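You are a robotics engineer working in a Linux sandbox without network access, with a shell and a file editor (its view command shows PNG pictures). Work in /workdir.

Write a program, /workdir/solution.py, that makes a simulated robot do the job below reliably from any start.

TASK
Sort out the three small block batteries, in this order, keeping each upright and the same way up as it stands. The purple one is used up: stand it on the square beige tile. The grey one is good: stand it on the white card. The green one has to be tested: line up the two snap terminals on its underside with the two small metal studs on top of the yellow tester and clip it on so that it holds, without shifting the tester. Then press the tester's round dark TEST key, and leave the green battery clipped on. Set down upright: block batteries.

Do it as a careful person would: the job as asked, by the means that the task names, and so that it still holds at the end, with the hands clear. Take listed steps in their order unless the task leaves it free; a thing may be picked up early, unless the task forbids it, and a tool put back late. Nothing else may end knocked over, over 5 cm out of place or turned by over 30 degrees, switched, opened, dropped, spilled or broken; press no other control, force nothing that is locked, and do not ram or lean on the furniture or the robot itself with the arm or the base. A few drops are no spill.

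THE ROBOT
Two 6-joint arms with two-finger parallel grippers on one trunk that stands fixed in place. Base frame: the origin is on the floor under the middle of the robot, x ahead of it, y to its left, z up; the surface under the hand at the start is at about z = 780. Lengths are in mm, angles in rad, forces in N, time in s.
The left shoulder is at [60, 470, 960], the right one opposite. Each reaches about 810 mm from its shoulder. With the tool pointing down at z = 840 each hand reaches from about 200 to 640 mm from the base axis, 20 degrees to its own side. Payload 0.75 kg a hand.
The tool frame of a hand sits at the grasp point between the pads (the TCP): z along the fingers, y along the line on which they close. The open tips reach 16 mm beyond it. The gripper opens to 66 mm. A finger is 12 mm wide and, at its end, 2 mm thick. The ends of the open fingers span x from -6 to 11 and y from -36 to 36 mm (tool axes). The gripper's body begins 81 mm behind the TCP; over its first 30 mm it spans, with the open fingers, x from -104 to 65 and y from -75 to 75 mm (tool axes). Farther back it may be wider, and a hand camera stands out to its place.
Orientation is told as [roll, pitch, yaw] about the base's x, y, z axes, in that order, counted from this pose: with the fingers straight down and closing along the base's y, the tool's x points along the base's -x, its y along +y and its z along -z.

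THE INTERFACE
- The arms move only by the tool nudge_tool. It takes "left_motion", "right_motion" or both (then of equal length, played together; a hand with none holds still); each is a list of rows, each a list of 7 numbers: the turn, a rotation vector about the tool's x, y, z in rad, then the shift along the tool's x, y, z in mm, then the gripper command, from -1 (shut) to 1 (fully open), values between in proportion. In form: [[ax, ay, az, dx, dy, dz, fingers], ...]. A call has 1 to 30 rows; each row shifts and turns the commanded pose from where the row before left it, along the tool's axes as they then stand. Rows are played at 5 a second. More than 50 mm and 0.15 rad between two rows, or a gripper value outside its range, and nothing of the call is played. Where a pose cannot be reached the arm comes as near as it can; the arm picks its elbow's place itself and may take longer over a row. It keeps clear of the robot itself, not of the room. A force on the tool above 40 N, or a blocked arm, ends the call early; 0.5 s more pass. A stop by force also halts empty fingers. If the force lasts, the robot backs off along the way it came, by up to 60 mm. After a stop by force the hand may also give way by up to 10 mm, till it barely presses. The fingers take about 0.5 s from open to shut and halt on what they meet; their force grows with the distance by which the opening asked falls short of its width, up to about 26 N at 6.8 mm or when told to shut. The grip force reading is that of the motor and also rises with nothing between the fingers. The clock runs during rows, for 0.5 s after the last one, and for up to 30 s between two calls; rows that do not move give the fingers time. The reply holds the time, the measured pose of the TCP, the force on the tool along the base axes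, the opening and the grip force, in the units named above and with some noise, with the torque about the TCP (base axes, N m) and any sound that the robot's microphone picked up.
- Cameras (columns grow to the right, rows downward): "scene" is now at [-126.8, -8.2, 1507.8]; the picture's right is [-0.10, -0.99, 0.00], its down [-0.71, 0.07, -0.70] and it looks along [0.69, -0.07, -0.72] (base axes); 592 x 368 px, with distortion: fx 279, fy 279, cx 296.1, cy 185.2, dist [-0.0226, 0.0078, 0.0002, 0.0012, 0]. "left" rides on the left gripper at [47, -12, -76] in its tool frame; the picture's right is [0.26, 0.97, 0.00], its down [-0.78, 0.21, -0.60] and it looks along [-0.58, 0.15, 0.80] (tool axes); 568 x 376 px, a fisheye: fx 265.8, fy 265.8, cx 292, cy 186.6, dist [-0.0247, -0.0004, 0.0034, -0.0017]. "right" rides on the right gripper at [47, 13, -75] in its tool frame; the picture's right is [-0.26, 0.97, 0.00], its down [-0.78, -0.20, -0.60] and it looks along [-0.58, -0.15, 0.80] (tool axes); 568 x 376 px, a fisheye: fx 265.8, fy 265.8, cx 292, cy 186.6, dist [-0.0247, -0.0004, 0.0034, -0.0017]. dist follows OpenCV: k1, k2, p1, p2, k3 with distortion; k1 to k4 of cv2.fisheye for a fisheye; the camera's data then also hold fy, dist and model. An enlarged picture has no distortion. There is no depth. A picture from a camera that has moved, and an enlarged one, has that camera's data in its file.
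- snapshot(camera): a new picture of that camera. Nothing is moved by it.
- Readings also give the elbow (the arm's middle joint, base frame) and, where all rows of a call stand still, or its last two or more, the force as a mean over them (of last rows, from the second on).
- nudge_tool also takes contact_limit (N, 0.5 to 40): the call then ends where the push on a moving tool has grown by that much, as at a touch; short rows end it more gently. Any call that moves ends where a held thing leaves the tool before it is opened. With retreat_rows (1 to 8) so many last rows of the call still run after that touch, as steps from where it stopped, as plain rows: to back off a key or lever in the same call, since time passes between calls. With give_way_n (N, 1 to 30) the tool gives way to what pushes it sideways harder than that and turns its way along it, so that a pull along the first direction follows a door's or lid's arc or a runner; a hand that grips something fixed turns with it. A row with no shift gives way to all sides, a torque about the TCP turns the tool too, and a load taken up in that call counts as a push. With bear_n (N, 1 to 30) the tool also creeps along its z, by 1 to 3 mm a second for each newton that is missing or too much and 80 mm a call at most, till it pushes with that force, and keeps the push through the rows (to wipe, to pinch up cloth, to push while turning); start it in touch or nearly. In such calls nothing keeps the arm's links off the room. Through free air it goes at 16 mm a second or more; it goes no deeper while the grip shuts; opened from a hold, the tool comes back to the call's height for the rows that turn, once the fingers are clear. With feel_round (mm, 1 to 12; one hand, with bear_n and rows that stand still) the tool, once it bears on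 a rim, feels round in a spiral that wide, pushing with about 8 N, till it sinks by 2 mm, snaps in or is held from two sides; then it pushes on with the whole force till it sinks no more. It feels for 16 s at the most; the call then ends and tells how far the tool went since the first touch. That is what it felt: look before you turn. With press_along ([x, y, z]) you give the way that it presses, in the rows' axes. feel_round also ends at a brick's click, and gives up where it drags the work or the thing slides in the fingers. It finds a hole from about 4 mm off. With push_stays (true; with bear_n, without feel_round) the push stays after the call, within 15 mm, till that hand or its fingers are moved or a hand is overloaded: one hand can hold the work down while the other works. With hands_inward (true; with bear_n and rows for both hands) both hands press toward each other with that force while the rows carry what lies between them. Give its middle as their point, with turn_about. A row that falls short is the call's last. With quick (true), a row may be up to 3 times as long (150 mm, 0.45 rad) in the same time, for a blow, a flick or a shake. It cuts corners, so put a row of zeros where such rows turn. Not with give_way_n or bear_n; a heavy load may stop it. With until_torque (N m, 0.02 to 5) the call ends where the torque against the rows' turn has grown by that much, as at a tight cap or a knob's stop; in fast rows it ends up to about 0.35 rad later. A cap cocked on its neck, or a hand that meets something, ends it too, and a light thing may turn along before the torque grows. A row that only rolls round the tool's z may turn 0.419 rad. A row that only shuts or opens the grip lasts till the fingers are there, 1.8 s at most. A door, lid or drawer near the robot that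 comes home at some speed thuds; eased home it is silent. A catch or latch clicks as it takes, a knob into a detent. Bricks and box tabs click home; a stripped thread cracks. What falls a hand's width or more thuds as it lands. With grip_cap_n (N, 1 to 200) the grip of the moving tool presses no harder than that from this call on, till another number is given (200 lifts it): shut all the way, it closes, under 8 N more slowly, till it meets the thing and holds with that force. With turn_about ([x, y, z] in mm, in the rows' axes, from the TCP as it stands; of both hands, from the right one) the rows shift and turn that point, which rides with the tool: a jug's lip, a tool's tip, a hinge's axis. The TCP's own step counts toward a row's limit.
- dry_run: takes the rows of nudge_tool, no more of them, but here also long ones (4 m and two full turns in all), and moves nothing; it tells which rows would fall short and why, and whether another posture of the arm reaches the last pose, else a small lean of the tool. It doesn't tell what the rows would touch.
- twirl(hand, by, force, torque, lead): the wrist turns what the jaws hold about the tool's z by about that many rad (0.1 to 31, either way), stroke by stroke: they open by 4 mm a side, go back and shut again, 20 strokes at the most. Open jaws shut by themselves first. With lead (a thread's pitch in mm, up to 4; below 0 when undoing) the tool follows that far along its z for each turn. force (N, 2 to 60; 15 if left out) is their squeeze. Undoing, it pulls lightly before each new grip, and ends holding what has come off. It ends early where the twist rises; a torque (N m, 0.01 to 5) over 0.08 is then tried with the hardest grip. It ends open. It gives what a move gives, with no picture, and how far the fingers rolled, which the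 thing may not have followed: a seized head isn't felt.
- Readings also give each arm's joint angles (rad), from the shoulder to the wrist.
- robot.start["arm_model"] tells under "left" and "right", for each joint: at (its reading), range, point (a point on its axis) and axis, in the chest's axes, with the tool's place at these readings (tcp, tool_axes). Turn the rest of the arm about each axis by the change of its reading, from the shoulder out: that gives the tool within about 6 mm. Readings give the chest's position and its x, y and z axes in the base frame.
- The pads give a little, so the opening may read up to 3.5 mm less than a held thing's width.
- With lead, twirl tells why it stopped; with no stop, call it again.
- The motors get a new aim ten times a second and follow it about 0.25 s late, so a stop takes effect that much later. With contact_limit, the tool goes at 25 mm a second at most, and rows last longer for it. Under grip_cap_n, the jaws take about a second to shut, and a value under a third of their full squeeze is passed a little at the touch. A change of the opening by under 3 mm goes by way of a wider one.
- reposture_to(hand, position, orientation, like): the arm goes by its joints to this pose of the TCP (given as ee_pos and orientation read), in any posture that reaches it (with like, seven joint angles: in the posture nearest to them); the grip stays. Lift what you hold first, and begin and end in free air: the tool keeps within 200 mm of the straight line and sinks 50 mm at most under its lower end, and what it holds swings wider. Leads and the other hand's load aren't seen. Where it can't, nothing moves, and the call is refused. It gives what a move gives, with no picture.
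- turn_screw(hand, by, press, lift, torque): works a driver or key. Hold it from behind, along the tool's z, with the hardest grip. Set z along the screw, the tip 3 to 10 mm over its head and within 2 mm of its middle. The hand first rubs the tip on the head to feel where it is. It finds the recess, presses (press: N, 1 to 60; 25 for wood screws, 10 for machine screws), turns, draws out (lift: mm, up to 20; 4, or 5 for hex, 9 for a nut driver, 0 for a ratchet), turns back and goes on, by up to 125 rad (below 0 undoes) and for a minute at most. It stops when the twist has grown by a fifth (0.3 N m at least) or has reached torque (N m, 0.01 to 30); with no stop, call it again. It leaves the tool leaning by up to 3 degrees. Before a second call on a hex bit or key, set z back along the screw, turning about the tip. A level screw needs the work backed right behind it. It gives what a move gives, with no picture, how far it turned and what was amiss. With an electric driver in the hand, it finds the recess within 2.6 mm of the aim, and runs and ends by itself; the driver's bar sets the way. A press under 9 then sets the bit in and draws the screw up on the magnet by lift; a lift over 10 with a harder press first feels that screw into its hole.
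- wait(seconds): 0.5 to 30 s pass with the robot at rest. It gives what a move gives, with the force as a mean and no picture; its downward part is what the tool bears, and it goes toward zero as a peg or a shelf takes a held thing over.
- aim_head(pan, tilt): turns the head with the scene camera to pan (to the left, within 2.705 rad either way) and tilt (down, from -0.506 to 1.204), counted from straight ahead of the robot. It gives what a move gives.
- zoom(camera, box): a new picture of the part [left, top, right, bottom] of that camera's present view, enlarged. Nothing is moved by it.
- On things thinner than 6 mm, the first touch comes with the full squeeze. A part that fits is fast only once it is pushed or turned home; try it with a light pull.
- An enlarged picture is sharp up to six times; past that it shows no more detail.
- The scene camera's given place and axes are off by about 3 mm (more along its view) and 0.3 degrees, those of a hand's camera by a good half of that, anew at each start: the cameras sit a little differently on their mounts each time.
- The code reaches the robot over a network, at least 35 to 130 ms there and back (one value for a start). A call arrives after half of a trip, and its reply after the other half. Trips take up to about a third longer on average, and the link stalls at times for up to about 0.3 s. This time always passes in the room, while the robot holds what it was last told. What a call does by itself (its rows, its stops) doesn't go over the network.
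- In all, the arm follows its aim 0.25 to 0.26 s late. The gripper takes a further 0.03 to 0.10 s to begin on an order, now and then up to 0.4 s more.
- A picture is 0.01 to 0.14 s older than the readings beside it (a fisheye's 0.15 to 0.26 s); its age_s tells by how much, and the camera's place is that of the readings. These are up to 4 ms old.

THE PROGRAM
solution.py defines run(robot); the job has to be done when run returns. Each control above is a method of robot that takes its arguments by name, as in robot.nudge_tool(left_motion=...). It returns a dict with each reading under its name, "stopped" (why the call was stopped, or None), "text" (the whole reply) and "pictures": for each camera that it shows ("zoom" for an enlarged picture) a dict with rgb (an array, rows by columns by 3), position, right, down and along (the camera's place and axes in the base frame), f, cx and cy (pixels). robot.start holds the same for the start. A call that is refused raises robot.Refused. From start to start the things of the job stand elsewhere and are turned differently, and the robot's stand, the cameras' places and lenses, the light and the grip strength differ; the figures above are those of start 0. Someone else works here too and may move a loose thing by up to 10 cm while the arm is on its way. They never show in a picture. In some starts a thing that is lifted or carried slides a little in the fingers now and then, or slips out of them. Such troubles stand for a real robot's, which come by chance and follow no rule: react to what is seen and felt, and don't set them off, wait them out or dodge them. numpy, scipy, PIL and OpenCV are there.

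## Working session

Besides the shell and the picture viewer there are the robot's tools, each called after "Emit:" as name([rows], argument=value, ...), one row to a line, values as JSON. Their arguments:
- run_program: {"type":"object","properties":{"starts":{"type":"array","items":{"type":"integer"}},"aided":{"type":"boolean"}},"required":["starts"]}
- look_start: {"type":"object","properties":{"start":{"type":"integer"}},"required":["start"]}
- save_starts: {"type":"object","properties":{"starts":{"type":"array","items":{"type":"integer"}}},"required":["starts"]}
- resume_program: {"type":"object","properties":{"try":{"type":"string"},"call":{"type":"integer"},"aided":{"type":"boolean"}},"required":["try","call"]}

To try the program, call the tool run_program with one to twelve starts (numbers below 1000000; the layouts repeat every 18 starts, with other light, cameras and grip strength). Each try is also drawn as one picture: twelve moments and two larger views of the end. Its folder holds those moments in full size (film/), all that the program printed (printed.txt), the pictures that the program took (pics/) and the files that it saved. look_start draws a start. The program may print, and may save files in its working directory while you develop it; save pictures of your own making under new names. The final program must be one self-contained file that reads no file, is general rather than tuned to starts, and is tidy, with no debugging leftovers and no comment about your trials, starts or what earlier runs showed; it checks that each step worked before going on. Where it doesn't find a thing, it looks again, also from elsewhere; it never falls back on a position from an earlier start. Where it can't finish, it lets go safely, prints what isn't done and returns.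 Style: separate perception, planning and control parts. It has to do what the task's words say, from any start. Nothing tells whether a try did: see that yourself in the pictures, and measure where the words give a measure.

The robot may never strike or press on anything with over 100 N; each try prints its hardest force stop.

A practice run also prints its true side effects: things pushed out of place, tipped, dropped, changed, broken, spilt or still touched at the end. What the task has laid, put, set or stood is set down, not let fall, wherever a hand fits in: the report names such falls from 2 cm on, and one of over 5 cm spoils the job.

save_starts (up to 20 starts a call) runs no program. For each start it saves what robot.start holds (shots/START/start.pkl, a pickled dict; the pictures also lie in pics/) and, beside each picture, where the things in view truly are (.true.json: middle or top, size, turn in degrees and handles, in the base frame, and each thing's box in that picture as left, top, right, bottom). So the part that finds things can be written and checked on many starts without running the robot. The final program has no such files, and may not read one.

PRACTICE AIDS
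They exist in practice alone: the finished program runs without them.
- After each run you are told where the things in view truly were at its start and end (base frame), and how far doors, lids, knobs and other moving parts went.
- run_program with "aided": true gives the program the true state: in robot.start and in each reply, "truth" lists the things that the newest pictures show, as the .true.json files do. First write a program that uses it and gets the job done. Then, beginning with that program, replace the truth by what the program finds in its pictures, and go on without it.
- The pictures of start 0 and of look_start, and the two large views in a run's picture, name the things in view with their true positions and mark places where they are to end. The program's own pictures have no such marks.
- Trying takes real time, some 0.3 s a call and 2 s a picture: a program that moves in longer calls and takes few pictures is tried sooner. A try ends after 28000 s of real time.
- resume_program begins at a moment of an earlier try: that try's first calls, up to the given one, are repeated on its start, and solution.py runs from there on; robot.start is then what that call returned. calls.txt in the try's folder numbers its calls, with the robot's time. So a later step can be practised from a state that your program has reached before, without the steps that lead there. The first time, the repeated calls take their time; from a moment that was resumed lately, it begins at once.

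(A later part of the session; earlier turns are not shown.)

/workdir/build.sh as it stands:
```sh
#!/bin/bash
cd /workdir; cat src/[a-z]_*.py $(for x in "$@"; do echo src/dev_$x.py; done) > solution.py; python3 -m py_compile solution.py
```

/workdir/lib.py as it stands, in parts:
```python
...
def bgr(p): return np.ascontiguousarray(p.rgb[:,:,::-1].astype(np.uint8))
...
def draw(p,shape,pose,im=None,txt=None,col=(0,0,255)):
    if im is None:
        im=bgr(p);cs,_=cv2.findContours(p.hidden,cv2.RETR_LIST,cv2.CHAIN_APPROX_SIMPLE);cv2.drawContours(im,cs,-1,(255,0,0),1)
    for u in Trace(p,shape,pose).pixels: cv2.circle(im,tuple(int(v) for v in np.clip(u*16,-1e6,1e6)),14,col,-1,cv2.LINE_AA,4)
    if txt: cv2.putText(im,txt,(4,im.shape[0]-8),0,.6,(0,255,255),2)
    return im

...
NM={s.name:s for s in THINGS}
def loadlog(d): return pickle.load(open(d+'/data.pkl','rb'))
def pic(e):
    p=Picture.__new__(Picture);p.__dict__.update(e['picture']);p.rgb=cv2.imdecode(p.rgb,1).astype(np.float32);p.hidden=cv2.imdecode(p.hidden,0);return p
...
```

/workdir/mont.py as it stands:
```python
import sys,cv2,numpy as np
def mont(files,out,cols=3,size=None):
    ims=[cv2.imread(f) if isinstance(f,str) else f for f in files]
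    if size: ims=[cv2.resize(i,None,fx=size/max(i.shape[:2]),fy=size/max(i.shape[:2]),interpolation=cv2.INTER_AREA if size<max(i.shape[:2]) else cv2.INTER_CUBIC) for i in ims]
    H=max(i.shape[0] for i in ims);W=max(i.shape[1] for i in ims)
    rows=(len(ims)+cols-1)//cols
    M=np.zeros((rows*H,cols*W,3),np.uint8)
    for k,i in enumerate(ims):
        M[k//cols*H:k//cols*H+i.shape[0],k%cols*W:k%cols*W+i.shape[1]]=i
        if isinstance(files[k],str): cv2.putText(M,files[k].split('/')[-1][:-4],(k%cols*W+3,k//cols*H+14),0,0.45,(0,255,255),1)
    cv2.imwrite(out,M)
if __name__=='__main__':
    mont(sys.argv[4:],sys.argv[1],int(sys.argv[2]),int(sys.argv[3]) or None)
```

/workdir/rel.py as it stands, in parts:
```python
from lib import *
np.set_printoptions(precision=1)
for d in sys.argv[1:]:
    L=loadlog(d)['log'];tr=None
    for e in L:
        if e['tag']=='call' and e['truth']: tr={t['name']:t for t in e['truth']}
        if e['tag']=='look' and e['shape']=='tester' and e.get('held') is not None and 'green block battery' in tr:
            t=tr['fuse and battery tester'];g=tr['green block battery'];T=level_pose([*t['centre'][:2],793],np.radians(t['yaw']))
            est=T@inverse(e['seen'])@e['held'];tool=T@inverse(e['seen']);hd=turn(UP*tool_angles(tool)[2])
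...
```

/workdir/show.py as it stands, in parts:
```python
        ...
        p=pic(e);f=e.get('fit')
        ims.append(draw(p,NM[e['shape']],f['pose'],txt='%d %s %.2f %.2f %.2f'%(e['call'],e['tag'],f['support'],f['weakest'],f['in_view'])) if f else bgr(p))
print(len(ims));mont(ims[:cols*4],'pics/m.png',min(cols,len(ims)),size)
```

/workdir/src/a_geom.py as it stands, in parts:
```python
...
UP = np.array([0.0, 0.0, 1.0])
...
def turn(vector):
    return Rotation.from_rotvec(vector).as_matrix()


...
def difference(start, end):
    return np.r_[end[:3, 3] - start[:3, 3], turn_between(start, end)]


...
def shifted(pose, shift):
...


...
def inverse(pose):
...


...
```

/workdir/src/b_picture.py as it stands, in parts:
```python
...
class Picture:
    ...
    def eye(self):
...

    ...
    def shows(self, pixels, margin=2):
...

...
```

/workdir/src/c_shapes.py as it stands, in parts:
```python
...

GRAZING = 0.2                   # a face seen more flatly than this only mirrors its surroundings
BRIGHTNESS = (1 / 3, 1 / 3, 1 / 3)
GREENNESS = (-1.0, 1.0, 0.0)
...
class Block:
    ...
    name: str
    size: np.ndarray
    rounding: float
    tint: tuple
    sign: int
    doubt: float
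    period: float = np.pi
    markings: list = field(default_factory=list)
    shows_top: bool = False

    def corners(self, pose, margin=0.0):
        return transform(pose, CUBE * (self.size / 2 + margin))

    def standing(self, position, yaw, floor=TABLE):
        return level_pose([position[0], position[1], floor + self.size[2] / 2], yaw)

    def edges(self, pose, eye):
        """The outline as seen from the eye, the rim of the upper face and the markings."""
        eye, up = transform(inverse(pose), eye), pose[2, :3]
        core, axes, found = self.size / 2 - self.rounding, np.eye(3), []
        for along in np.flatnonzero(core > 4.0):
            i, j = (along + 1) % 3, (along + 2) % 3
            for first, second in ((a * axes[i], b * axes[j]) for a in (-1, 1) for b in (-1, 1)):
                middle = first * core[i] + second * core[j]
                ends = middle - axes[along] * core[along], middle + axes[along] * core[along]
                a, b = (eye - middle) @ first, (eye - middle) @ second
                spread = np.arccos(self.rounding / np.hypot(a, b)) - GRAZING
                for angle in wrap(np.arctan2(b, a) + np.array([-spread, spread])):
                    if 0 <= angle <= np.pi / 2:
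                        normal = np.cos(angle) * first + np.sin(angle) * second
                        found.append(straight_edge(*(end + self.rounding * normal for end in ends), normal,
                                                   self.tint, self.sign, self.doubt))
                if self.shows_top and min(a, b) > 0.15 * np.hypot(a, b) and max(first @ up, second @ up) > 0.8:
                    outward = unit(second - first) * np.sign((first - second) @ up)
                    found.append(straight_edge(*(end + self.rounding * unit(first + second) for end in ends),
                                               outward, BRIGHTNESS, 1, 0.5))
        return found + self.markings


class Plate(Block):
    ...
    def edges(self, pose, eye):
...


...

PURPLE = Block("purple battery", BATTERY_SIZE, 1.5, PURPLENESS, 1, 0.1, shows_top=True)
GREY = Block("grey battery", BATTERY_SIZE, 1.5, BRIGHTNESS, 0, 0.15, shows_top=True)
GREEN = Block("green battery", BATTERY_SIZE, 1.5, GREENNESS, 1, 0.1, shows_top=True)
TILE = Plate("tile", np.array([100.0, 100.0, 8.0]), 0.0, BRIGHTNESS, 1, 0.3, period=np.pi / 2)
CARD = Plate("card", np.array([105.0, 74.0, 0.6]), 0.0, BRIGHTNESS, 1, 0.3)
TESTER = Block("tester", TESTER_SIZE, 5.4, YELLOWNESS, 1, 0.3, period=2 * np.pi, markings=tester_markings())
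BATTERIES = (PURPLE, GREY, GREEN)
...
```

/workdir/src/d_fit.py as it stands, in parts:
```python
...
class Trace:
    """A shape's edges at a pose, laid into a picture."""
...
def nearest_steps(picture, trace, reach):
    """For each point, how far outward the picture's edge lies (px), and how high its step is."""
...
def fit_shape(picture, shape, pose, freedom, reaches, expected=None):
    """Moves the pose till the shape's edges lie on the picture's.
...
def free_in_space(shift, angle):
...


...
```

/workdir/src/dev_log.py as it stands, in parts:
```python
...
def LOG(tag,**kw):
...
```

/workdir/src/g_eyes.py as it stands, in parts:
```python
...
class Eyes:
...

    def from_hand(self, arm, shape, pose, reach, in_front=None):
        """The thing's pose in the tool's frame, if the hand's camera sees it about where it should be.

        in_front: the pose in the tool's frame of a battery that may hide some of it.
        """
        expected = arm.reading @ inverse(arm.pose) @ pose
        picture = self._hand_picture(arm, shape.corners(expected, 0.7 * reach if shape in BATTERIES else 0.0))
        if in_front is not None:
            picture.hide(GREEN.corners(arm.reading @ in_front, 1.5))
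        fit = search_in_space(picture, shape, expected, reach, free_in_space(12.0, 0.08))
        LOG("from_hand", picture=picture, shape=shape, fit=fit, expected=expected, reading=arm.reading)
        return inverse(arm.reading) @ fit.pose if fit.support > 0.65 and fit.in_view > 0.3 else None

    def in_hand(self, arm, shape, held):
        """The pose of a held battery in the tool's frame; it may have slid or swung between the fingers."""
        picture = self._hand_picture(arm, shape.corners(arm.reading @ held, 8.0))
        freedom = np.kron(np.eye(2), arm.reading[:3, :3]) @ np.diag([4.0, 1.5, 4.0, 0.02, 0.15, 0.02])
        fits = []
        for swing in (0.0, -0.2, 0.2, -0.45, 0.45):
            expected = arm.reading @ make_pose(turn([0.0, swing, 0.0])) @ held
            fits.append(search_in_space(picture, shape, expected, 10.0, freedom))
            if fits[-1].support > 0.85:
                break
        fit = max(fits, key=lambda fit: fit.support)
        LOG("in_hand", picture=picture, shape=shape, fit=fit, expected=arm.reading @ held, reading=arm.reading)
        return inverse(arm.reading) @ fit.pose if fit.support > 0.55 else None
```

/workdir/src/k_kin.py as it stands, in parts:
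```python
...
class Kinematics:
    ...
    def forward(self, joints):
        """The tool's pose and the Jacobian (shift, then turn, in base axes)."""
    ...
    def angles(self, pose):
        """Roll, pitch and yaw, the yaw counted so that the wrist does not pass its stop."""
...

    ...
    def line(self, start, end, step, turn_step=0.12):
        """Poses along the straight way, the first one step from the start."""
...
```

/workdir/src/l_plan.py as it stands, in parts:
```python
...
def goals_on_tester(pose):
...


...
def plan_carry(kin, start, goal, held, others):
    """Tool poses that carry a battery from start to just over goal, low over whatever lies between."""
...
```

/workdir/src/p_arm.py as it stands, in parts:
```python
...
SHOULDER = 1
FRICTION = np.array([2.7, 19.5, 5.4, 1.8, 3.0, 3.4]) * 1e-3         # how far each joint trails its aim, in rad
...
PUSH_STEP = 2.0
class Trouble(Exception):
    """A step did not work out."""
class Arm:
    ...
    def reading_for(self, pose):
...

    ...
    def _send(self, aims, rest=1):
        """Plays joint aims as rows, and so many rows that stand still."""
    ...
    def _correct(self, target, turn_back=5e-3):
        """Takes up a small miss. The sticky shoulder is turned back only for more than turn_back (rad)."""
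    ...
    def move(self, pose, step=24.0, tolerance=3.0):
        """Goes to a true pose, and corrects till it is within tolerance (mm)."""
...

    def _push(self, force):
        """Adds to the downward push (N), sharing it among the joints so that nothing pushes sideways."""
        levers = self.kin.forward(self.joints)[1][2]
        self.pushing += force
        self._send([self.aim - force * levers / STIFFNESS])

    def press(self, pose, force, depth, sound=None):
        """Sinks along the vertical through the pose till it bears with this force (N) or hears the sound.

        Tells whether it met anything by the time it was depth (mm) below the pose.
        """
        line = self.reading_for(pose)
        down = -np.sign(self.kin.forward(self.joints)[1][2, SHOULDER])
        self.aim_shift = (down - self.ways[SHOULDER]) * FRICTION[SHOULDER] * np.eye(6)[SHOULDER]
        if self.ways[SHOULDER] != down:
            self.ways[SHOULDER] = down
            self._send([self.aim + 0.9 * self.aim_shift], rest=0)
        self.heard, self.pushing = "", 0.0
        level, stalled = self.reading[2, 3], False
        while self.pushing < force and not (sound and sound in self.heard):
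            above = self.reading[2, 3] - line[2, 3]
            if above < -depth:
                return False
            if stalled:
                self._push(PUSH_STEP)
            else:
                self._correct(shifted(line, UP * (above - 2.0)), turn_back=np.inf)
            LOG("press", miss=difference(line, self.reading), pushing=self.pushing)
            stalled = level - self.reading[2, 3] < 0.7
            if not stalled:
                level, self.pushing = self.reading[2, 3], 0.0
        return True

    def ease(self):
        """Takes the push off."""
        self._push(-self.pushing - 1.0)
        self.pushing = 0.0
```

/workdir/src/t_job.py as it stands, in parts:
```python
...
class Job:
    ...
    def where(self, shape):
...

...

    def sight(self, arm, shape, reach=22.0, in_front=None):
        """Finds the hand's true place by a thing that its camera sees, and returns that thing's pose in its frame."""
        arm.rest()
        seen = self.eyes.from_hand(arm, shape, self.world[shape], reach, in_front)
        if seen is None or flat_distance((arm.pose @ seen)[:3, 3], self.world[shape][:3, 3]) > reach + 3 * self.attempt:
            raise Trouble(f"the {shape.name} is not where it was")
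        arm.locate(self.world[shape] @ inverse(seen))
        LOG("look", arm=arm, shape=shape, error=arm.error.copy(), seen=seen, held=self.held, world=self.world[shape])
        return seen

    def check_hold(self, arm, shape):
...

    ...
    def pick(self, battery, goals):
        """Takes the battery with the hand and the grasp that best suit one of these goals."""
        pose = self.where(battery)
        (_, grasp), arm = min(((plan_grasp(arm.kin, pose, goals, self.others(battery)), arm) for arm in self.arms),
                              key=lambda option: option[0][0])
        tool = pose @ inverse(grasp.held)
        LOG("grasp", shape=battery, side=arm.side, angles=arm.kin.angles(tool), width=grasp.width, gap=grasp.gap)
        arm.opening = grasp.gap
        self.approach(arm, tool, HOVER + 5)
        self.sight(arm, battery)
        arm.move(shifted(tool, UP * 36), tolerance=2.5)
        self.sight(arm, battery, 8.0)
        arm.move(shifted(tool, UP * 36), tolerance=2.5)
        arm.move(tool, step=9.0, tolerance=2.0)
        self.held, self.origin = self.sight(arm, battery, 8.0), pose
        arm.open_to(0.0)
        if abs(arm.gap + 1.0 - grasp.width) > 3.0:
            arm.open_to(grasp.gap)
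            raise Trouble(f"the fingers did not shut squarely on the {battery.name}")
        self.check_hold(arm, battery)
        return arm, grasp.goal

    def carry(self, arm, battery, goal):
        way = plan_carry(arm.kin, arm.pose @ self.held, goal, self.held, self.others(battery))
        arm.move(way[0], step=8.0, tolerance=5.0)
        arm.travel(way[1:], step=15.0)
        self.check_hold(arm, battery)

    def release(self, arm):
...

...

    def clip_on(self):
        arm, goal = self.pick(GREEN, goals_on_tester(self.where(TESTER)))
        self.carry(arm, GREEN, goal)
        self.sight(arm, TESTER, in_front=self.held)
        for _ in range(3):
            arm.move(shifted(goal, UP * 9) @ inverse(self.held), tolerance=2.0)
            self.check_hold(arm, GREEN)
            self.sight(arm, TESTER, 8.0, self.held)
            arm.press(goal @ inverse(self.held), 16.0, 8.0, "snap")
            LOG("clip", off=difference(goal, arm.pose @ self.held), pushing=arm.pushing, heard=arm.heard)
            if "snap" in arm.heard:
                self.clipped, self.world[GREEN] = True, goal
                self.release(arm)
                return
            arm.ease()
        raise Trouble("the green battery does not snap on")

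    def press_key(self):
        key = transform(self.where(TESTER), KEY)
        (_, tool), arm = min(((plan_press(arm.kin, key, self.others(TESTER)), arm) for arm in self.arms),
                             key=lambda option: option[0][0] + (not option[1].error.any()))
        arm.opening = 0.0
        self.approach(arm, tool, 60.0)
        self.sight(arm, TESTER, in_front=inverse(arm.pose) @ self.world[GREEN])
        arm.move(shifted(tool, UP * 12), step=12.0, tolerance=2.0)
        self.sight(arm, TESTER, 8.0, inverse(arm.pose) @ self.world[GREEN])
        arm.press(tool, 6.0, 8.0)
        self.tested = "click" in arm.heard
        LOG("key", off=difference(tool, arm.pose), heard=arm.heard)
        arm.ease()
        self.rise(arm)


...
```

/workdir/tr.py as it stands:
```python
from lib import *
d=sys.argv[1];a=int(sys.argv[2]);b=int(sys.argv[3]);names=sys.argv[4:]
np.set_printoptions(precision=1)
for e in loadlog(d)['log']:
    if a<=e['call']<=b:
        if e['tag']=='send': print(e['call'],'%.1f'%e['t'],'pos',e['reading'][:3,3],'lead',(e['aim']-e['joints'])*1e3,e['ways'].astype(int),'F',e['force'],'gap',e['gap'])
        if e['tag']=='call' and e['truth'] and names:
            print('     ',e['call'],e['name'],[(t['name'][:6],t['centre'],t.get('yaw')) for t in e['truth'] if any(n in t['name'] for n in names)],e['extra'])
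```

View /workdir/pics/m.png

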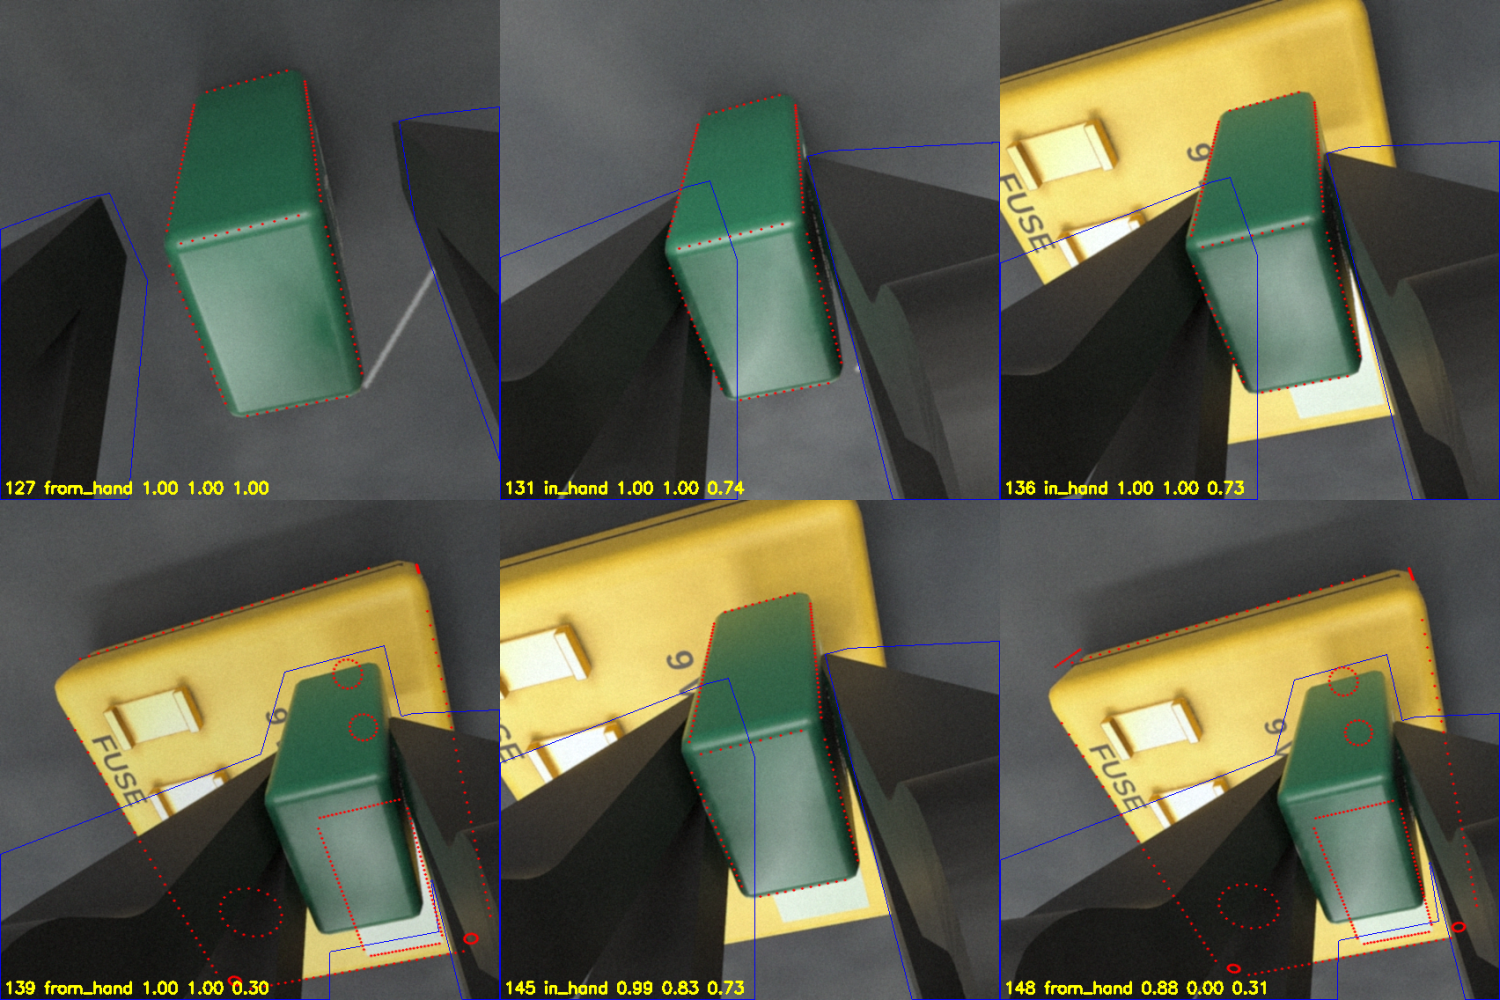

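```bash
cd /workdir && python3 - <<'E'
s=open('src/c_shapes.py').read()
s=s.replace(" - GRAZING"," - self.gloss")
s=s.replace("GRAZING = 0.2                   # a face seen more flatly than this only mirrors its surroundings\n","")
s=s.replace("    shows_top: bool = False\n","    shows_top: bool = False\n    gloss: float = 0.0      # a face seen more flatly than this (rad) only mirrors its surroundings\n")
s=s.replace("PURPLENESS, 1, 0.1, shows_top=True)","PURPLENESS, 1, 0.1, shows_top=True, gloss=0.15)").replace("GREENNESS, 1, 0.1, shows_top=True)","GREENNESS, 1, 0.1, shows_top=True, gloss=0.15)")
open('src/c_shapes.py','w').write(s)
E
cat > res.py <<'E'
# per-edge residuals of the tester model, mm (positive: picture's edge lies outside the model's)
from lib import *
from collections import defaultdict
R=defaultdict(list);shape=NM[sys.argv[1]]
for d in sys.argv[2:]:
    for e in loadlog(d)['log']:
        if e['tag'] in('from_hand','in_hand') and e['shape']==shape.name and e['fit']['in_view']>.45:
            p=pic(e);f=fit_shape(p,shape,e['fit']['pose'],free_in_space(12,.08),(1.5,1,.6,.5))
            if f.support<.9: continue
            t=Trace(p,shape,f.pose);o,st=nearest_steps(p,t,1.0);ok=p.shows(t.pixels)&(st>8)
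            E=shape.edges(f.pose,p.eye)
            for k,ed in enumerate(E):
                m=ok&(t.edge==k)
                if m.sum()>=5:
                    c=ed.points.mean(0);n=ed.outward[0]
                    mark=k>=len(E)-len(shape.markings)
                    key=('mark',k-len(E),tuple(np.round(c[:2]))) if mark else ('top' if ed.tint==BRIGHTNESS and shape is not GREY else 'body',tuple(np.round(c/(shape.size/2)).astype(int)))
                    R[key].append(np.median(o[m]/t.scales[m]))
for k in sorted(R,key=str): print(str(k).replace('np.int64','').replace('np.float64',''),len(R[k]),'%.2f +- %.2f'%(np.mean(R[k]),np.std(R[k])))
E
python3 res.py tester runs/011_start* runs/008_start0 runs/009_start{1,2}; python3 res.py 'green battery' runs/011_start* runs/008_start0
```

```text
('body', ((-1), (-1), (0))) 9 -0.06 +- 0.12
('body', ((-1), (0), (-1))) 9 -0.12 +- 0.19
('body', ((-1), (0), (1))) 12 -0.27 +- 0.09
('body', ((-1), (1), (0))) 18 -0.03 +- 0.14
('body', ((0), (-1), (1))) 15 -0.09 +- 0.31
('body', ((0), (1), (-1))) 10 -0.14 +- 0.24
('body', ((0), (1), (1))) 12 -0.16 +- 0.08
('body', ((1), (0), (-1))) 2 -0.00 +- 0.00
('body', ((1), (0), (1))) 12 -0.21 +- 0.27
('body', ((1), (1), (0))) 8 -0.11 +- 0.07
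('mark', -1, ((22.0), (22.0))) 14 -0.12 +- 0.09
('mark', -2, ((38.0), (47.0))) 14 0.21 +- 0.06
('mark', -3, ((-25.0), (-24.0))) 5 0.00 +- 0.02
('mark', -4, ((-38.0), (47.0))) 21 0.13 +- 0.14
('mark', -5, ((-25.0), (-36.0))) 5 0.01 +- 0.01
('mark', -6, ((-30.0), (22.0))) 22 0.01 +- 0.01
('mark', -7, ((-18.0), (47.0))) 22 0.00 +- 0.01
('mark', -8, ((-6.0), (22.0))) 21 0.01 +- 0.01
('mark', -9, ((-18.0), (-3.0))) 19 0.02 +- 0.04
('body', ((-1), (-1), (0))) 71 -0.03 +- 0.07
('body', ((-1), (0), (-1))) 20 -0.00 +- 0.01
('body', ((-1), (0), (1))) 55 0.00 +- 0.02
('body', ((-1), (1), (0))) 19 0.01 +- 0.08
('body', ((0), (-1), (-1))) 57 0.00 +- 0.00
('body', ((0), (-1), (1))) 9 0.02 +- 0.02
('body', ((0), (1), (1))) 74 0.00 +- 0.02
('body', ((1), (-1), (0))) 57 -0.04 +- 0.08
('body', ((1), (0), (1))) 50 -0.02 +- 0.03
('body', ((1), (1), (0))) 1 0.01 +- 0.00
('top', ((-1), (0), (1))) 24 -0.22 +- 0.32
('top', ((0), (-1), (1))) 54 0.08 +- 0.37
```

```bash
cd /workdir && python3 - <<'E'
s=open('src/c_shapes.py').read()
s=s.replace('TESTER_SIZE, 5.4,','TESTER_SIZE, 5.9,')
open('src/c_shapes.py','w').write(s)

s=open('src/p_arm.py').read()
a=s.index('        line = self.reading_for(pose)\n');b=s.index('    def ease')
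s=s[:a]+'''        line = self.reading_for(pose)
        self._turn_shoulder_down()
        self.heard, self.pushing, stalled = "", 0.0, False
        while self.pushing < force and self.force[2] < force + 15 and not (sound and sound in self.heard):
            above = self.reading[2, 3] - line[2, 3]
            if above < -depth:
                return False
            if stalled:
                self.push(PUSH_STEP)
            else:
                self._correct(shifted(line, UP * (above - 2.0)), turn_back=np.inf)
            LOG("press", miss=difference(line, self.reading), pushing=self.pushing)
            stalled = line[2, 3] + above - self.reading[2, 3] < 0.7
            if not stalled:
                self.pushing = 0.0
        return True

'''+s[b:]
s=s.replace('def _push(','def push(').replace('self._push(','self.push(')
s=s.replace('''    def press(self''','''    def _turn_shoulder_down(self):
        """Takes up the shoulder's friction, so that the next small step down is followed at once."""
        down = -np.sign(self.kin.forward(self.joints)[1][2, SHOULDER])
        slack = (down - self.ways[SHOULDER]) * FRICTION[SHOULDER]
        self.ways[SHOULDER] = down
        self._send([self.aim + 0.9 * slack * np.eye(6)[SHOULDER]], rest=0)

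    def press(self''')
open('src/p_arm.py','w').write(s)

s=open('src/g_eyes.py').read()
s=s.replace('''    def from_hand(self, arm, shape, pose, reach, in_front=None):''','''    def from_hand(self, arm, shape, pose, reach, doubt, in_front=None):''')
s=s.replace("free_in_space(12.0, 0.08))","free_in_space(doubt, doubt / 140))").replace("fit.in_view > 0.3 else","fit.in_view > 0.15 else")
s=s.replace('''np.diag([4.0, 1.5, 4.0, 0.02, 0.15, 0.02])''','''np.diag([3.0, 1.5, 3.0, 0.02, 0.07, 0.02])''')
s=s.replace('''(0.0, -0.2, 0.2, -0.45, 0.45)''','''(0.0, -0.15, 0.15, -0.3, 0.3, -0.5, 0.5)''')
s=s.replace('''            if fits[-1].support > 0.85:
''','''            if fits[-1].support > 0.85 and fits[-1].weakest > 0.3:
''').replace('''        fit = max(fits, key=lambda fit: fit.support)
        LOG("in_hand"''','''        fit = max(fits, key=lambda fit: fit.support + 0.2 * fit.weakest)
        LOG("in_hand"''')
open('src/g_eyes.py','w').write(s)

s=open('src/t_job.py').read()
s=s.replace("def sight(self, arm, shape, reach=22.0, in_front=None):","def sight(self, arm, shape, reach=22.0, doubt=12.0, in_front=None):")
s=s.replace("self.world[shape], reach, in_front)","self.world[shape], reach, doubt, in_front)")
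s=s.replace("self.sight(arm, battery, 8.0)","self.sight(arm, battery, 8.0, 3.0)")
s=s.replace("self.sight(arm, TESTER, 8.0, inverse(arm.pose)","self.sight(arm, TESTER, 8.0, 2.0, inverse(arm.pose)")
a=s.index('    def clip_on');b=s.index('    def press_key')
s=s[:a]+'''    def clip_on(self):
        arm, goal = self.pick(GREEN, goals_on_tester(self.where(TESTER)))
        heading = turn(UP * arm.kin.angles(goal @ inverse(self.held))[2])
        self.carry(arm, GREEN, shifted(goal, heading @ [20.0, 0.0, 0.0]))
        self.sight(arm, TESTER, in_front=self.held)
        arm.move(shifted(goal, heading @ [20.0, 0.0, 18.0]) @ inverse(self.held), tolerance=4.0)
        self.sight(arm, TESTER, 8.0, 4.0, self.held)
        for _ in range(3):
            arm.move(shifted(goal, UP * 10) @ inverse(self.held), tolerance=2.0)
            self.check_hold(arm, GREEN)
            self.sight(arm, TESTER, 5.0, 0.7, self.held)
            arm.press(goal @ inverse(self.held), 12.0, 8.0, "snap")
            LOG("clip", off=difference(goal, arm.pose @ self.held), pushing=arm.pushing, heard=arm.heard)
            if "snap" in arm.heard:
                self.clipped, self.world[GREEN] = True, goal
                arm.push(4.0)
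                self.release(arm)
                return
            arm.ease()
        raise Trouble("the green battery does not snap on")

'''+s[b:]
s=s.replace("""        way = plan_carry(arm.kin, arm.pose @ self.held, goal,""","""        way = plan_carry(arm.kin, arm.pose @ self.held, goal,""")
open('src/t_job.py','w').write(s)
E
./build.sh log
```

```text
(no output)
```

Emit:
run_program(starts=[2,4,7,8,9,10], aided=true)

```text
start 2: the program ran to its end; ended at 189 s after 210 calls; force stops 0; side effects: none; picture: runs/012_start2/film.png
truly, at the start (base frame, mm): purple block battery middle [419.0, 186.0, 803.0], turned 140.0 degrees; ceramic tile middle [273.0, 297.0, 784.0], turned 77.0 degrees; grey block battery middle [316.0, -255.0, 803.0], turned -66.0 degrees; job card middle [271.0, -361.0, 780.0], turned 148.0 degrees; fuse and battery tester middle [322.0, 49.0, 795.0], turned 8.0 degrees; test key middle [341.0, 74.0, 806.0], slid to -0.0 (shut 0.0, open 2.0); green block battery middle [410.0, -160.0, 803.0], turned -180.0 degrees; spare 2 A fuse middle [510.0, -155.0, 783.0], turned 144.0 degrees; spare 5 A fuse middle [550.0, -155.0, 783.0], turned -160.0 degrees; relay board middle [580.0, -240.0, 788.0], turned 166.0 degrees; sleeved earth link middle [551.0, 63.0, 783.0], turned -161.0 degrees; spare heat sink middle [530.0, 260.0, 791.0], turned -90.0 degrees; tuner board middle [570.0, 146.0, 786.0], turned -180.0 degrees; thermal paste tin middle [515.0, 345.0, 789.0], turned -180.0 degrees; brass wool pot middle [660.0, -50.0, 800.0], turned -180.0 degrees; solder reel middle [644.0, 40.0, 813.0], turned -180.0 degrees
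truly, at the end (base frame, mm): purple block battery middle [273.0, 297.0, 811.0], turned 140.0 degrees; ceramic tile middle [273.0, 297.0, 784.0], turned 77.0 degrees; grey block battery middle [270.0, -360.0, 804.0], turned -60.0 degrees; job card middle [271.0, -361.0, 780.0], turned 148.0 degrees; fuse and battery tester middle [322.0, 49.0, 795.0], turned 8.0 degrees; test key middle [341.0, 74.0, 806.0], slid to -0.0 (shut 0.0, open 2.0); bass speaker box middle [560.0, -638.0, 814.0], turned 180.0 degrees; button board middle [580.0, 630.0, 786.0], turned -163.0 degrees; paste spreader middle [550.0, 430.0, 784.0], turned 156.0 degrees; cord cover plate middle [622.0, -466.0, 818.0], turned 164.0 degrees; thermal paste tin middle [515.0, 345.0, 789.0], turned -180.0 degrees; ink pad middle [640.0, 730.0, 785.0], turned -167.0 degrees; backlight strip middle [655.0, 380.0, 787.0], turned -180.0 degrees; spare heat sink middle [530.0, 260.0, 791.0], turned -90.0 degrees; flux brush middle [355.0, -989.0, 786.0], turned 180.0 degrees
truly, parts that move: test key slides from 0 (shut) to 2 (open) mm: -0 at the start, -0 to 1.5 on the way, -0 at the end; board holder jaw slides from 0 (shut) to 22 (open) mm: -0 at the start, -0 to -0 on the way, -0 at the end
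solution.py:259: RuntimeWarning: invalid value encountered in arccos
  spread = np.arccos(self.rounding / np.hypot(a, b)) - self.gloss
  clip [157] [-0.1  0.9 -2.1  0.1 -0.1  0.1] 0.0 heard: snap
  key [195] [-0.4  0.5 -2.7 -0.5 -0.4  0.1] None heard: click
The job is done.

start 4: the program ran to its end; ended at 180 s after 191 calls; force stops 0; side effects: none; picture: runs/012_start4/film.png
truly, at the start (base frame, mm): purple block battery middle [509.0, 91.0, 803.0], turned -70.0 degrees; ceramic tile middle [467.0, 300.0, 784.0], turned 39.0 degrees; grey block battery middle [441.0, -228.0, 803.0], turned -83.0 degrees; job card middle [377.0, -375.0, 780.0], turned -114.0 degrees; fuse and battery tester middle [462.0, -25.0, 795.0], turned -36.0 degrees; test key middle [493.0, -20.0, 806.0], slid to -0.0 (shut 0.0, open 2.0); green block battery middle [510.0, -160.0, 803.0], turned -180.0 degrees; relay board middle [680.0, -240.0, 788.0], turned 166.0 degrees; cord cover plate middle [722.0, -466.0, 818.0], turned 164.0 degrees; mains connector middle [754.0, -418.0, 808.0], turned 180.0 degrees; spare heat sink middle [630.0, 260.0, 791.0], turned -90.0 degrees; sleeved earth link middle [651.0, 63.0, 783.0], turned -161.0 degrees; bass speaker box middle [660.0, -638.0, 814.0], turned 180.0 degrees; tuner board middle [670.0, 146.0, 786.0], turned -180.0 degrees; board holder jaw middle [820.0, -178.0, 822.0], slid to -0.0 (shut 0.0, open 22.0); board holder middle [820.0, -230.0, 800.0], turned -180.0 degrees
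truly, at the end (base frame, mm): purple block battery middle [469.0, 299.0, 811.0], turned -40.0 degrees; ceramic tile middle [467.0, 300.0, 784.0], turned 39.0 degrees; grey block battery middle [376.0, -375.0, 804.0], turned -80.0 degrees; job card middle [377.0, -375.0, 780.0], turned -114.0 degrees; fuse and battery tester middle [462.0, -25.0, 795.0], turned -36.0 degrees; test key middle [493.0, -20.0, 806.0], slid to -0.0 (shut 0.0, open 2.0); bass speaker box middle [660.0, -638.0, 814.0], turned 180.0 degrees; button board middle [680.0, 630.0, 786.0], turned -163.0 degrees; paste spreader middle [650.0, 430.0, 784.0], turned 156.0 degrees; thermal paste tin middle [615.0, 345.0, 789.0], turned -180.0 degrees; cord cover plate middle [722.0, -466.0, 818.0], turned 164.0 degrees
truly, parts that move: test key slides from 0 (shut) to 2 (open) mm: -0 at the start, -0 to 1.5 on the way, -0 at the end; board holder jaw slides from 0 (shut) to 22 (open) mm: -0 at the start, -0 to -0 on the way, -0 at the end; television power key slides from 0 (shut) to 2 (open) mm: -0 at the start, -0 to -0 on the way, -0 at the end
  clip [147] [ 0.7  0.1 -1.4  0.1  0.1  0.1] 0.0 heard: snap
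  key [180] [ 0.2  0.8 -0.9  0.5 -0.1 -0.1] None heard: click
The job is done.

start 7: the program ran to its end; ended at 136 s after 177 calls; force stops 0; side effects: block tipped; picture: runs/012_start7/film.png
truly, at the start (base frame, mm): purple block battery middle [397.0, 72.0, 803.0], turned 141.0 degrees; ceramic tile middle [468.0, 245.0, 784.0], turned 170.0 degrees; grey block battery middle [549.0, -184.0, 803.0], turned -116.0 degrees; job card middle [468.0, -457.0, 780.0], turned 123.0 degrees; fuse and battery tester middle [462.0, -37.0, 795.0], turned -32.0 degrees; test key middle [492.0, -30.0, 806.0], slid to -0.0 (shut 0.0, open 2.0); green block battery middle [510.0, -210.0, 803.0], turned 180.0 degrees; sleeved earth link middle [651.0, 13.0, 783.0], turned -161.0 degrees; spare heat sink middle [630.0, 210.0, 791.0], turned -90.0 degrees; tuner board middle [670.0, 96.0, 786.0], turned 180.0 degrees; thermal paste tin middle [615.0, 295.0, 789.0], turned 180.0 degrees; relay board middle [680.0, -290.0, 788.0], turned 166.0 degrees; solder reel middle [744.0, -10.0, 813.0], turned 180.0 degrees
truly, at the end (base frame, mm): purple block battery middle [468.0, 244.0, 811.0], turned 140.0 degrees; ceramic tile middle [468.0, 245.0, 784.0], turned 170.0 degrees; grey block battery middle [474.0, -454.0, 789.0], turned 4.0 degrees; job card middle [468.0, -457.0, 780.0], turned 123.0 degrees; fuse and battery tester middle [462.0, -37.0, 795.0], turned -32.0 degrees; test key middle [492.0, -30.0, 806.0], slid to -0.0 (shut 0.0, open 2.0); bass speaker box middle [660.0, -688.0, 814.0], turned 180.0 degrees; button board middle [680.0, 580.0, 786.0], turned -163.0 degrees; cord cover plate middle [722.0, -517.0, 818.0], turned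 164.0 degrees
truly, parts that move: test key slides from 0 (shut) to 2 (open) mm: -0 at the start, -0 to -0 on the way, -0 at the end; board holder jaw slides from 0 (shut) to 22 (open) mm: -0 at the start, -0 to -0 on the way, -0 at the end
 slid [84] [ -4.3   0.9  -5.2  -0.  -24.1  -0. ]
Trying again: the grey battery is not found.
Trying again: the grey battery is not found.
Trying again: the grey battery is not found.
Trying again: the grey battery is not found.
Trying again: the grey battery is not found.
Not done: stand the grey battery on the card; clip the green battery onto the tester; press the TEST key.

start 8: the program ran to its end; ended at 197 s after 197 calls; force stops 0; side effects: none; picture: runs/012_start8/film.png
truly, at the start (base frame, mm): purple block battery middle [470.0, 43.0, 803.0], turned -139.0 degrees; ceramic tile middle [455.0, 253.0, 784.0], turned -9.0 degrees; grey block battery middle [484.0, -301.0, 803.0], turned 36.0 degrees; job card middle [394.0, -314.0, 780.0], turned -43.0 degrees; fuse and battery tester middle [411.0, -88.0, 795.0], turned 103.0 degrees; test key middle [384.0, -72.0, 806.0], slid to -0.0 (shut 0.0, open 2.0); green block battery middle [510.0, -210.0, 803.0], turned 180.0 degrees; spare heat sink middle [630.0, 210.0, 791.0], turned -90.0 degrees; sleeved earth link middle [651.0, 13.0, 783.0], turned -161.0 degrees; tuner board middle [670.0, 96.0, 786.0], turned 180.0 degrees; thermal paste tin middle [615.0, 295.0, 789.0], turned 180.0 degrees
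truly, at the end (base frame, mm): purple block battery middle [456.0, 253.0, 811.0], turned -120.0 degrees; ceramic tile middle [455.0, 253.0, 784.0], turned -9.0 degrees; grey block battery middle [394.0, -314.0, 804.0], turned 40.0 degrees; job card middle [394.0, -314.0, 780.0], turned -43.0 degrees; fuse and battery tester middle [411.0, -88.0, 795.0], turned 103.0 degrees; test key middle [385.0, -71.0, 806.0], slid to -0.0 (shut 0.0, open 2.0); bass speaker box middle [660.0, -688.0, 814.0], turned 180.0 degrees; button board middle [680.0, 580.0, 786.0], turned -163.0 degrees; cord cover plate middle [722.0, -517.0, 818.0], turned 164.0 degrees; speaker lead plug middle [604.0, -894.0, 810.0], turned 180.0 degrees
truly, parts that move: test key slides from 0 (shut) to 2 (open) mm: -0 at the start, -0 to 1.5 on the way, -0 at the end; board holder jaw slides from 0 (shut) to 22 (open) mm: -0 at the start, -0 to -0 on the way, -0 at the end
  clip [151] [ 0.  -0.3 -0.5 -0.2  0.3 -0.1] 0.0 heard: snap
  key [186] [ 0.1 -0.1 -2.2 -0.2  0.   0.2] None heard: click
The job is done.

start 9: the program ran to its end; ended at 184 s after 191 calls; force stops 0; side effects: none; picture: runs/012_start9/film.png
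truly, at the start (base frame, mm): purple block battery middle [502.0, 93.0, 803.0], turned -107.0 degrees; ceramic tile middle [348.0, 135.0, 784.0], turned 164.0 degrees; grey block battery middle [436.0, -382.0, 803.0], turned 84.0 degrees; job card middle [291.0, -432.0, 780.0], turned -21.0 degrees; fuse and battery tester middle [444.0, -54.0, 795.0], turned -50.0 degrees; test key middle [475.0, -56.0, 806.0], slid to -0.0 (shut 0.0, open 2.0); green block battery middle [460.0, -210.0, 803.0], turned -180.0 degrees; relay board middle [630.0, -290.0, 788.0], turned 166.0 degrees; button board middle [630.0, 580.0, 786.0], turned -163.0 degrees; ink pad middle [690.0, 680.0, 785.0], turned -167.0 degrees; cord cover plate middle [672.0, -516.0, 818.0], turned 164.0 degrees; mains connector middle [704.0, -468.0, 808.0], turned 180.0 degrees; paste spreader middle [600.0, 380.0, 784.0], turned 156.0 degrees; board holder jaw middle [770.0, -228.0, 822.0], slid to -0.0 (shut 0.0, open 22.0); board holder middle [770.0, -280.0, 800.0], turned -180.0 degrees; brass wool pot middle [710.0, -100.0, 800.0], turned -180.0 degrees
truly, at the end (base frame, mm): purple block battery middle [348.0, 131.0, 811.0], turned -140.0 degrees; ceramic tile middle [348.0, 135.0, 784.0], turned 164.0 degrees; grey block battery middle [291.0, -431.0, 804.0], turned 101.0 degrees; job card middle [291.0, -432.0, 780.0], turned -21.0 degrees; fuse and battery tester middle [444.0, -54.0, 795.0], turned -50.0 degrees; test key middle [475.0, -56.0, 806.0], slid to -0.0 (shut 0.0, open 2.0); bass speaker box middle [610.0, -688.0, 814.0], turned 180.0 degrees; button board middle [630.0, 580.0, 786.0], turned -163.0 degrees; cord cover plate middle [672.0, -516.0, 818.0], turned 164.0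 degrees; paste spreader middle [600.0, 380.0, 784.0], turned 156.0 degrees; ink pad middle [690.0, 680.0, 785.0], turned -167.0 degrees; thermal paste tin middle [565.0, 295.0, 789.0], turned -180.0 degrees; mains connector middle [704.0, -468.0, 808.0], turned 180.0 degrees
truly, parts that move: test key slides from 0 (shut) to 2 (open) mm: -0 at the start, -0 to 1.5 on the way, -0 at the end; board holder jaw slides from 0 (shut) to 22 (open) mm: -0 at the start, -0 to -0 on the way, -0 at the end
 slid [36] [  5.3  -0.6   9.8   0.4 -21.2   0.1]
solution.py:259: RuntimeWarning: invalid value encountered in arccos
  spread = np.arccos(self.rounding / np.hypot(a, b)) - self.gloss
  clip [145] [ 1.5  0.8 -1.   0.3 -0.3 -0.2] 0.0 heard: snap
  key [180] [ 0.2  0.5 -4.   0.4 -0.4  0.1] None heard: click
The job is done.

start 10: the program ran to its end; ended at 176 s after 191 calls; force stops 0; side effects: none; picture: runs/012_start10/film.png
truly, at the start (base frame, mm): purple block battery middle [290.0, 60.0, 803.0], turned 169.0 degrees; ceramic tile middle [339.0, 257.0, 784.0], turned -23.0 degrees; grey block battery middle [451.0, -336.0, 803.0], turned 84.0 degrees; job card middle [359.0, -342.0, 780.0], turned -64.0 degrees; fuse and battery tester middle [421.0, -31.0, 795.0], turned 51.0 degrees; test key middle [418.0, 0.0, 806.0], slid to -0.0 (shut 0.0, open 2.0); green block battery middle [410.0, -210.0, 803.0], turned 180.0 degrees; spare heat sink middle [530.0, 210.0, 791.0], turned -90.0 degrees; relay board middle [580.0, -290.0, 788.0], turned 166.0 degrees; sleeved earth link middle [551.0, 13.0, 783.0], turned -161.0 degrees; tuner board middle [570.0, 96.0, 786.0], turned 180.0 degrees; cord cover plate middle [622.0, -517.0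, 818.0], turned 164.0 degrees; thermal paste tin middle [515.0, 295.0, 789.0], turned 180.0 degrees; mains connector middle [653.0, -468.0, 808.0], turned 180.0 degrees; solder reel middle [644.0, -10.0, 813.0], turned 180.0 degrees; board holder jaw middle [720.0, -229.0, 822.0], slid to -0.0 (shut 0.0, open 22.0)
truly, at the end (base frame, mm): purple block battery middle [340.0, 256.0, 811.0], turned -140.0 degrees; ceramic tile middle [339.0, 257.0, 784.0], turned -23.0 degrees; grey block battery middle [358.0, -342.0, 804.0], turned 100.0 degrees; job card middle [359.0, -342.0, 780.0], turned -64.0 degrees; fuse and battery tester middle [421.0, -31.0, 795.0], turned 51.0 degrees; test key middle [418.0, 0.0, 806.0], slid to -0.0 (shut 0.0, open 2.0); bass speaker box middle [560.0, -688.0, 814.0], turned 180.0 degrees; button board middle [580.0, 580.0, 786.0], turned -163.0 degrees; cord cover plate middle [622.0, -517.0, 818.0], turned 164.0 degrees; ink pad middle [640.0, 680.0, 785.0], turned -167.0 degrees; paste spreader middle [550.0, 380.0, 784.0], turned 156.0 degrees; thermal paste tin middle [515.0, 295.0, 789.0], turned 180.0 degrees
truly, parts that move: test key slides from 0 (shut) to 2 (open) mm: -0 at the start, -0 to 1.5 on the way, -0 at the end; board holder jaw slides from 0 (shut) to 22 (open) mm: -0 at the start, -0 to -0 on the way, -0 at the end
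  clip [149] [ 0.2  0.5 -1.7  0.1  0.   0. ] 0.0 heard: snap
  key [180] [ 0.1  1.  -0.9  0.1  0.1 -0.1] None heard: click
The job is done.
```

```bash
cd /workdir && cat > showm.py <<'E'
from lib import *
# showm.py cols size run:a-b ...
ims=[]
for a in sys.argv[3:]:
    d,r=a.split(':');lo,hi=map(int,r.split('-'))
    for e in loadlog('runs/'+d)['log']:
        if 'picture' in e and lo<=e['call']<=hi:
            p=pic(e);f=e.get('fit')
            if f: ims.append(draw(p,NM[e['shape']],f['pose'],txt='%d %s %.2f %.2f %.2f'%(e['call'],e['tag'],f['support'],f['weakest'],f['in_view'])))
            else: ims.append(cv2.putText(bgr(p),'%d %s %s'%(e['call'],e['tag'],e.get('shape')),(4,20),0,.6,(0,255,255),2))
c=int(sys.argv[1]);print(len(ims));mont(ims[:c*4],'pics/m.png',min(c,len(ims)),int(sys.argv[2]))
E
sed -i "s/t.get('yaw'))/t.get('yaw'),t.get('tilt'))/" tr.py
python3 showm.py 4 390 012_start7:74-90 012_start9:25-42; python3 tr.py runs/012_start7 76 105 grey | grep -v -E "zoom|snapshot|lead" | cut -c1-150;  python3 tr.py runs/012_start9 28 50 purple | grep -v -E "zoom|snapshot|lead" | cut -c1-150; python3 rel.py runs/012_start{2,4,8,9,10}
```

```text
8
      76 nudge_tool [('grey b', [550.0, -185.0, 803.0], -116.0, 0)] []
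      77 wait [('grey b', [550.0, -185.0, 803.0], -116.0, 0)] []
      80 nudge_tool [('grey b', [550.0, -186.0, 840.0], -116.0, 0)] []
      81 nudge_tool [('grey b', [472.0, -456.0, 825.0], 180.0, 4)] []
      82 wait [('grey b', [471.0, -456.0, 825.0], 180.0, 4)] []
      85 wait [('grey b', [471.0, -456.0, 825.0], 180.0, 4)] []
      88 nudge_tool [('grey b', [451.0, -456.0, 811.0], -179.0, 24)] []
      89 nudge_tool [('grey b', [451.0, -456.0, 811.0], -179.0, 24)] []
      90 nudge_tool [('grey b', [452.0, -454.0, 809.0], -179.0, 24)] []
      91 nudge_tool [('grey b', [451.0, -454.0, 806.0], -179.0, 24)] []
      92 nudge_tool [('grey b', [451.0, -455.0, 806.0], -179.0, 24)] []
      93 nudge_tool [('grey b', [451.0, -454.0, 805.0], -179.0, 24)] []
      94 nudge_tool [('grey b', [452.0, -454.0, 805.0], -179.0, 24)] []
      95 nudge_tool [('grey b', [452.0, -454.0, 805.0], -180.0, 24)] []
      96 nudge_tool [('grey b', [474.0, -454.0, 789.0], 4.0, 90)] []
      97 nudge_tool [('grey b', [474.0, -454.0, 789.0], 4.0, 90)] []
      98 nudge_tool [('grey b', [474.0, -454.0, 789.0], 4.0, 90)] []
      99 aim_head [('grey b', [474.0, -454.0, 789.0], 4.0, 90)] []
      28 nudge_tool [('purple', [502.0, 95.0, 803.0], -107.0, 1)] []
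      29 wait [('purple', [503.0, 95.0, 803.0], -107.0, 1)] []
      32 nudge_tool [('purple', [501.0, 95.0, 813.0], -107.0, 1)] []
      33 nudge_tool [('purple', [350.0, 136.0, 820.0], -139.0, 21)] []
      34 wait [('purple', [350.0, 136.0, 821.0], -139.0, 21)] []
      37 wait [('purple', [350.0, 136.0, 821.0], -139.0, 21)] []
      40 nudge_tool [('purple', [346.0, 130.0, 815.0], -141.0, 2)] []
      41 nudge_tool [('purple', [346.0, 130.0, 815.0], -141.0, 2)] []
      42 nudge_tool [('purple', [348.0, 132.0, 813.0], -140.0, 3)] []
      43 nudge_tool [('purple', [348.0, 131.0, 812.0], -140.0, 3)] []
      44 nudge_tool [('purple', [348.0, 131.0, 811.0], -140.0, 2)] []
      45 nudge_tool [('purple', [348.0, 131.0, 811.0], -140.0, 2)] []
      46 nudge_tool [('purple', [348.0, 130.0, 811.0], -140.0, 2)] []
      47 nudge_tool [('purple', [348.0, 130.0, 811.0], -140.0, 2)] []
      48 nudge_tool [('purple', [348.0, 131.0, 811.0], -140.0, 0)] []
      49 nudge_tool [('purple', [348.0, 131.0, 811.0], -140.0, 0)] []
      50 nudge_tool [('purple', [348.0, 131.0, 811.0], -140.0, 0)] []
2_start2 135 err(fwd,left,up) [ 1.7 -0.7 -2.2] tilt est [-0.   1.9] true 1 lean 1 gap 15.7 bias [ 3.1 -4.3 -2.9 -3.   2.2  1.1]
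2_start2 140 err(fwd,left,up) [ 1.6 -0.7 -1.8] tilt est [-0.  -0.2] true 2 lean -1 gap 15.7 bias [ 3.  -4.4 -3.5 -2.9  2.2  1.2]
2_start2 147 err(fwd,left,up) [ 1.2 -0.5 -2.6] tilt est [0.  0.1] true 2 lean -1 gap 15.7 bias [ 3.3 -3.8 -3.3 -2.9  2.2  1.3]
2_start4 127 err(fwd,left,up) [ 1.6 -0.7 -1.5] tilt est [-0.4  2.6] true 1 lean -9 gap 15.9 bias [ 2.7  2.7  0.6  0.6 -1.   4.6]
2_start4 132 err(fwd,left,up) [ 1.5 -1.1 -1.9] tilt est [-0.1  2.5] true 1 lean -10 gap 15.9 bias [ 2.7  2.5  0.6  0.6 -0.9  4.5]
2_start4 139 err(fwd,left,up) [ 2.8 -0.8 -1.7] tilt est [-0.   0.2] true 3 lean -12 gap 15.9 bias [ 2.9  2.4  0.7  0.6 -0.9  4.5]
2_start8 132 err(fwd,left,up) [ 0.3 -0.8 -1.2] tilt est [-1.1 -1.3] true 2 lean -1 gap 15.9 bias [-6.2  1.3  1.8  0.6 -0.8 -3.3]
2_start8 136 err(fwd,left,up) [ 0.2 -0.8 -0.7] tilt est [ 0.2 -0. ] true 0 lean 0 gap 15.9 bias [-6.2  1.5  1.8  0.5 -0.8 -3.3]
2_start8 144 err(fwd,left,up) [-0.2 -0.4 -1.1] tilt est [-0.4  0.6] true 1 lean 1 gap 15.9 bias [-6.3  1.3  1.5  0.5 -0.8 -3.3]
2_start9 126 err(fwd,left,up) [ 1.4 -0.8 -1. ] tilt est [-0.9  0.7] true 2 lean 0 gap 16.1 bias [ 3.7 -1.  -3.6  0.3 -2.  -1.8]
2_start9 130 err(fwd,left,up) [ 0.9 -0.2 -1.3] tilt est [-0.7  0.9] true 1 lean 1 gap 16.1 bias [ 3.9 -0.9 -3.8  0.1 -2.  -1.9]
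2_start9 137 err(fwd,left,up) [ 1.2  0.4 -1.7] tilt est [-0.  -0.1] true 1 lean -0 gap 16.1 bias [ 4.2 -0.8 -3.8  0.1 -2.  -1.8]
_start10 128 err(fwd,left,up) [ 0.7  0.3 -1.4] tilt est [-0.4  1.1] true 1 lean 1 gap 25.0 bias [-3.6  2.5 -4.  -2.   2.3  2.1]
_start10 132 err(fwd,left,up) [ 0.5  0.2 -2.1] tilt est [0.1 0. ] true 1 lean -0 gap 25.0 bias [-3.7  2.7 -4.3 -1.9  2.3  2.2]
_start10 140 err(fwd,left,up) [ 0.9  0.2 -1.8] tilt est [-0.   0.2] true 1 lean -1 gap 25.0 bias [-3.7  2.6 -4.2 -1.9  2.3  2.2]
```

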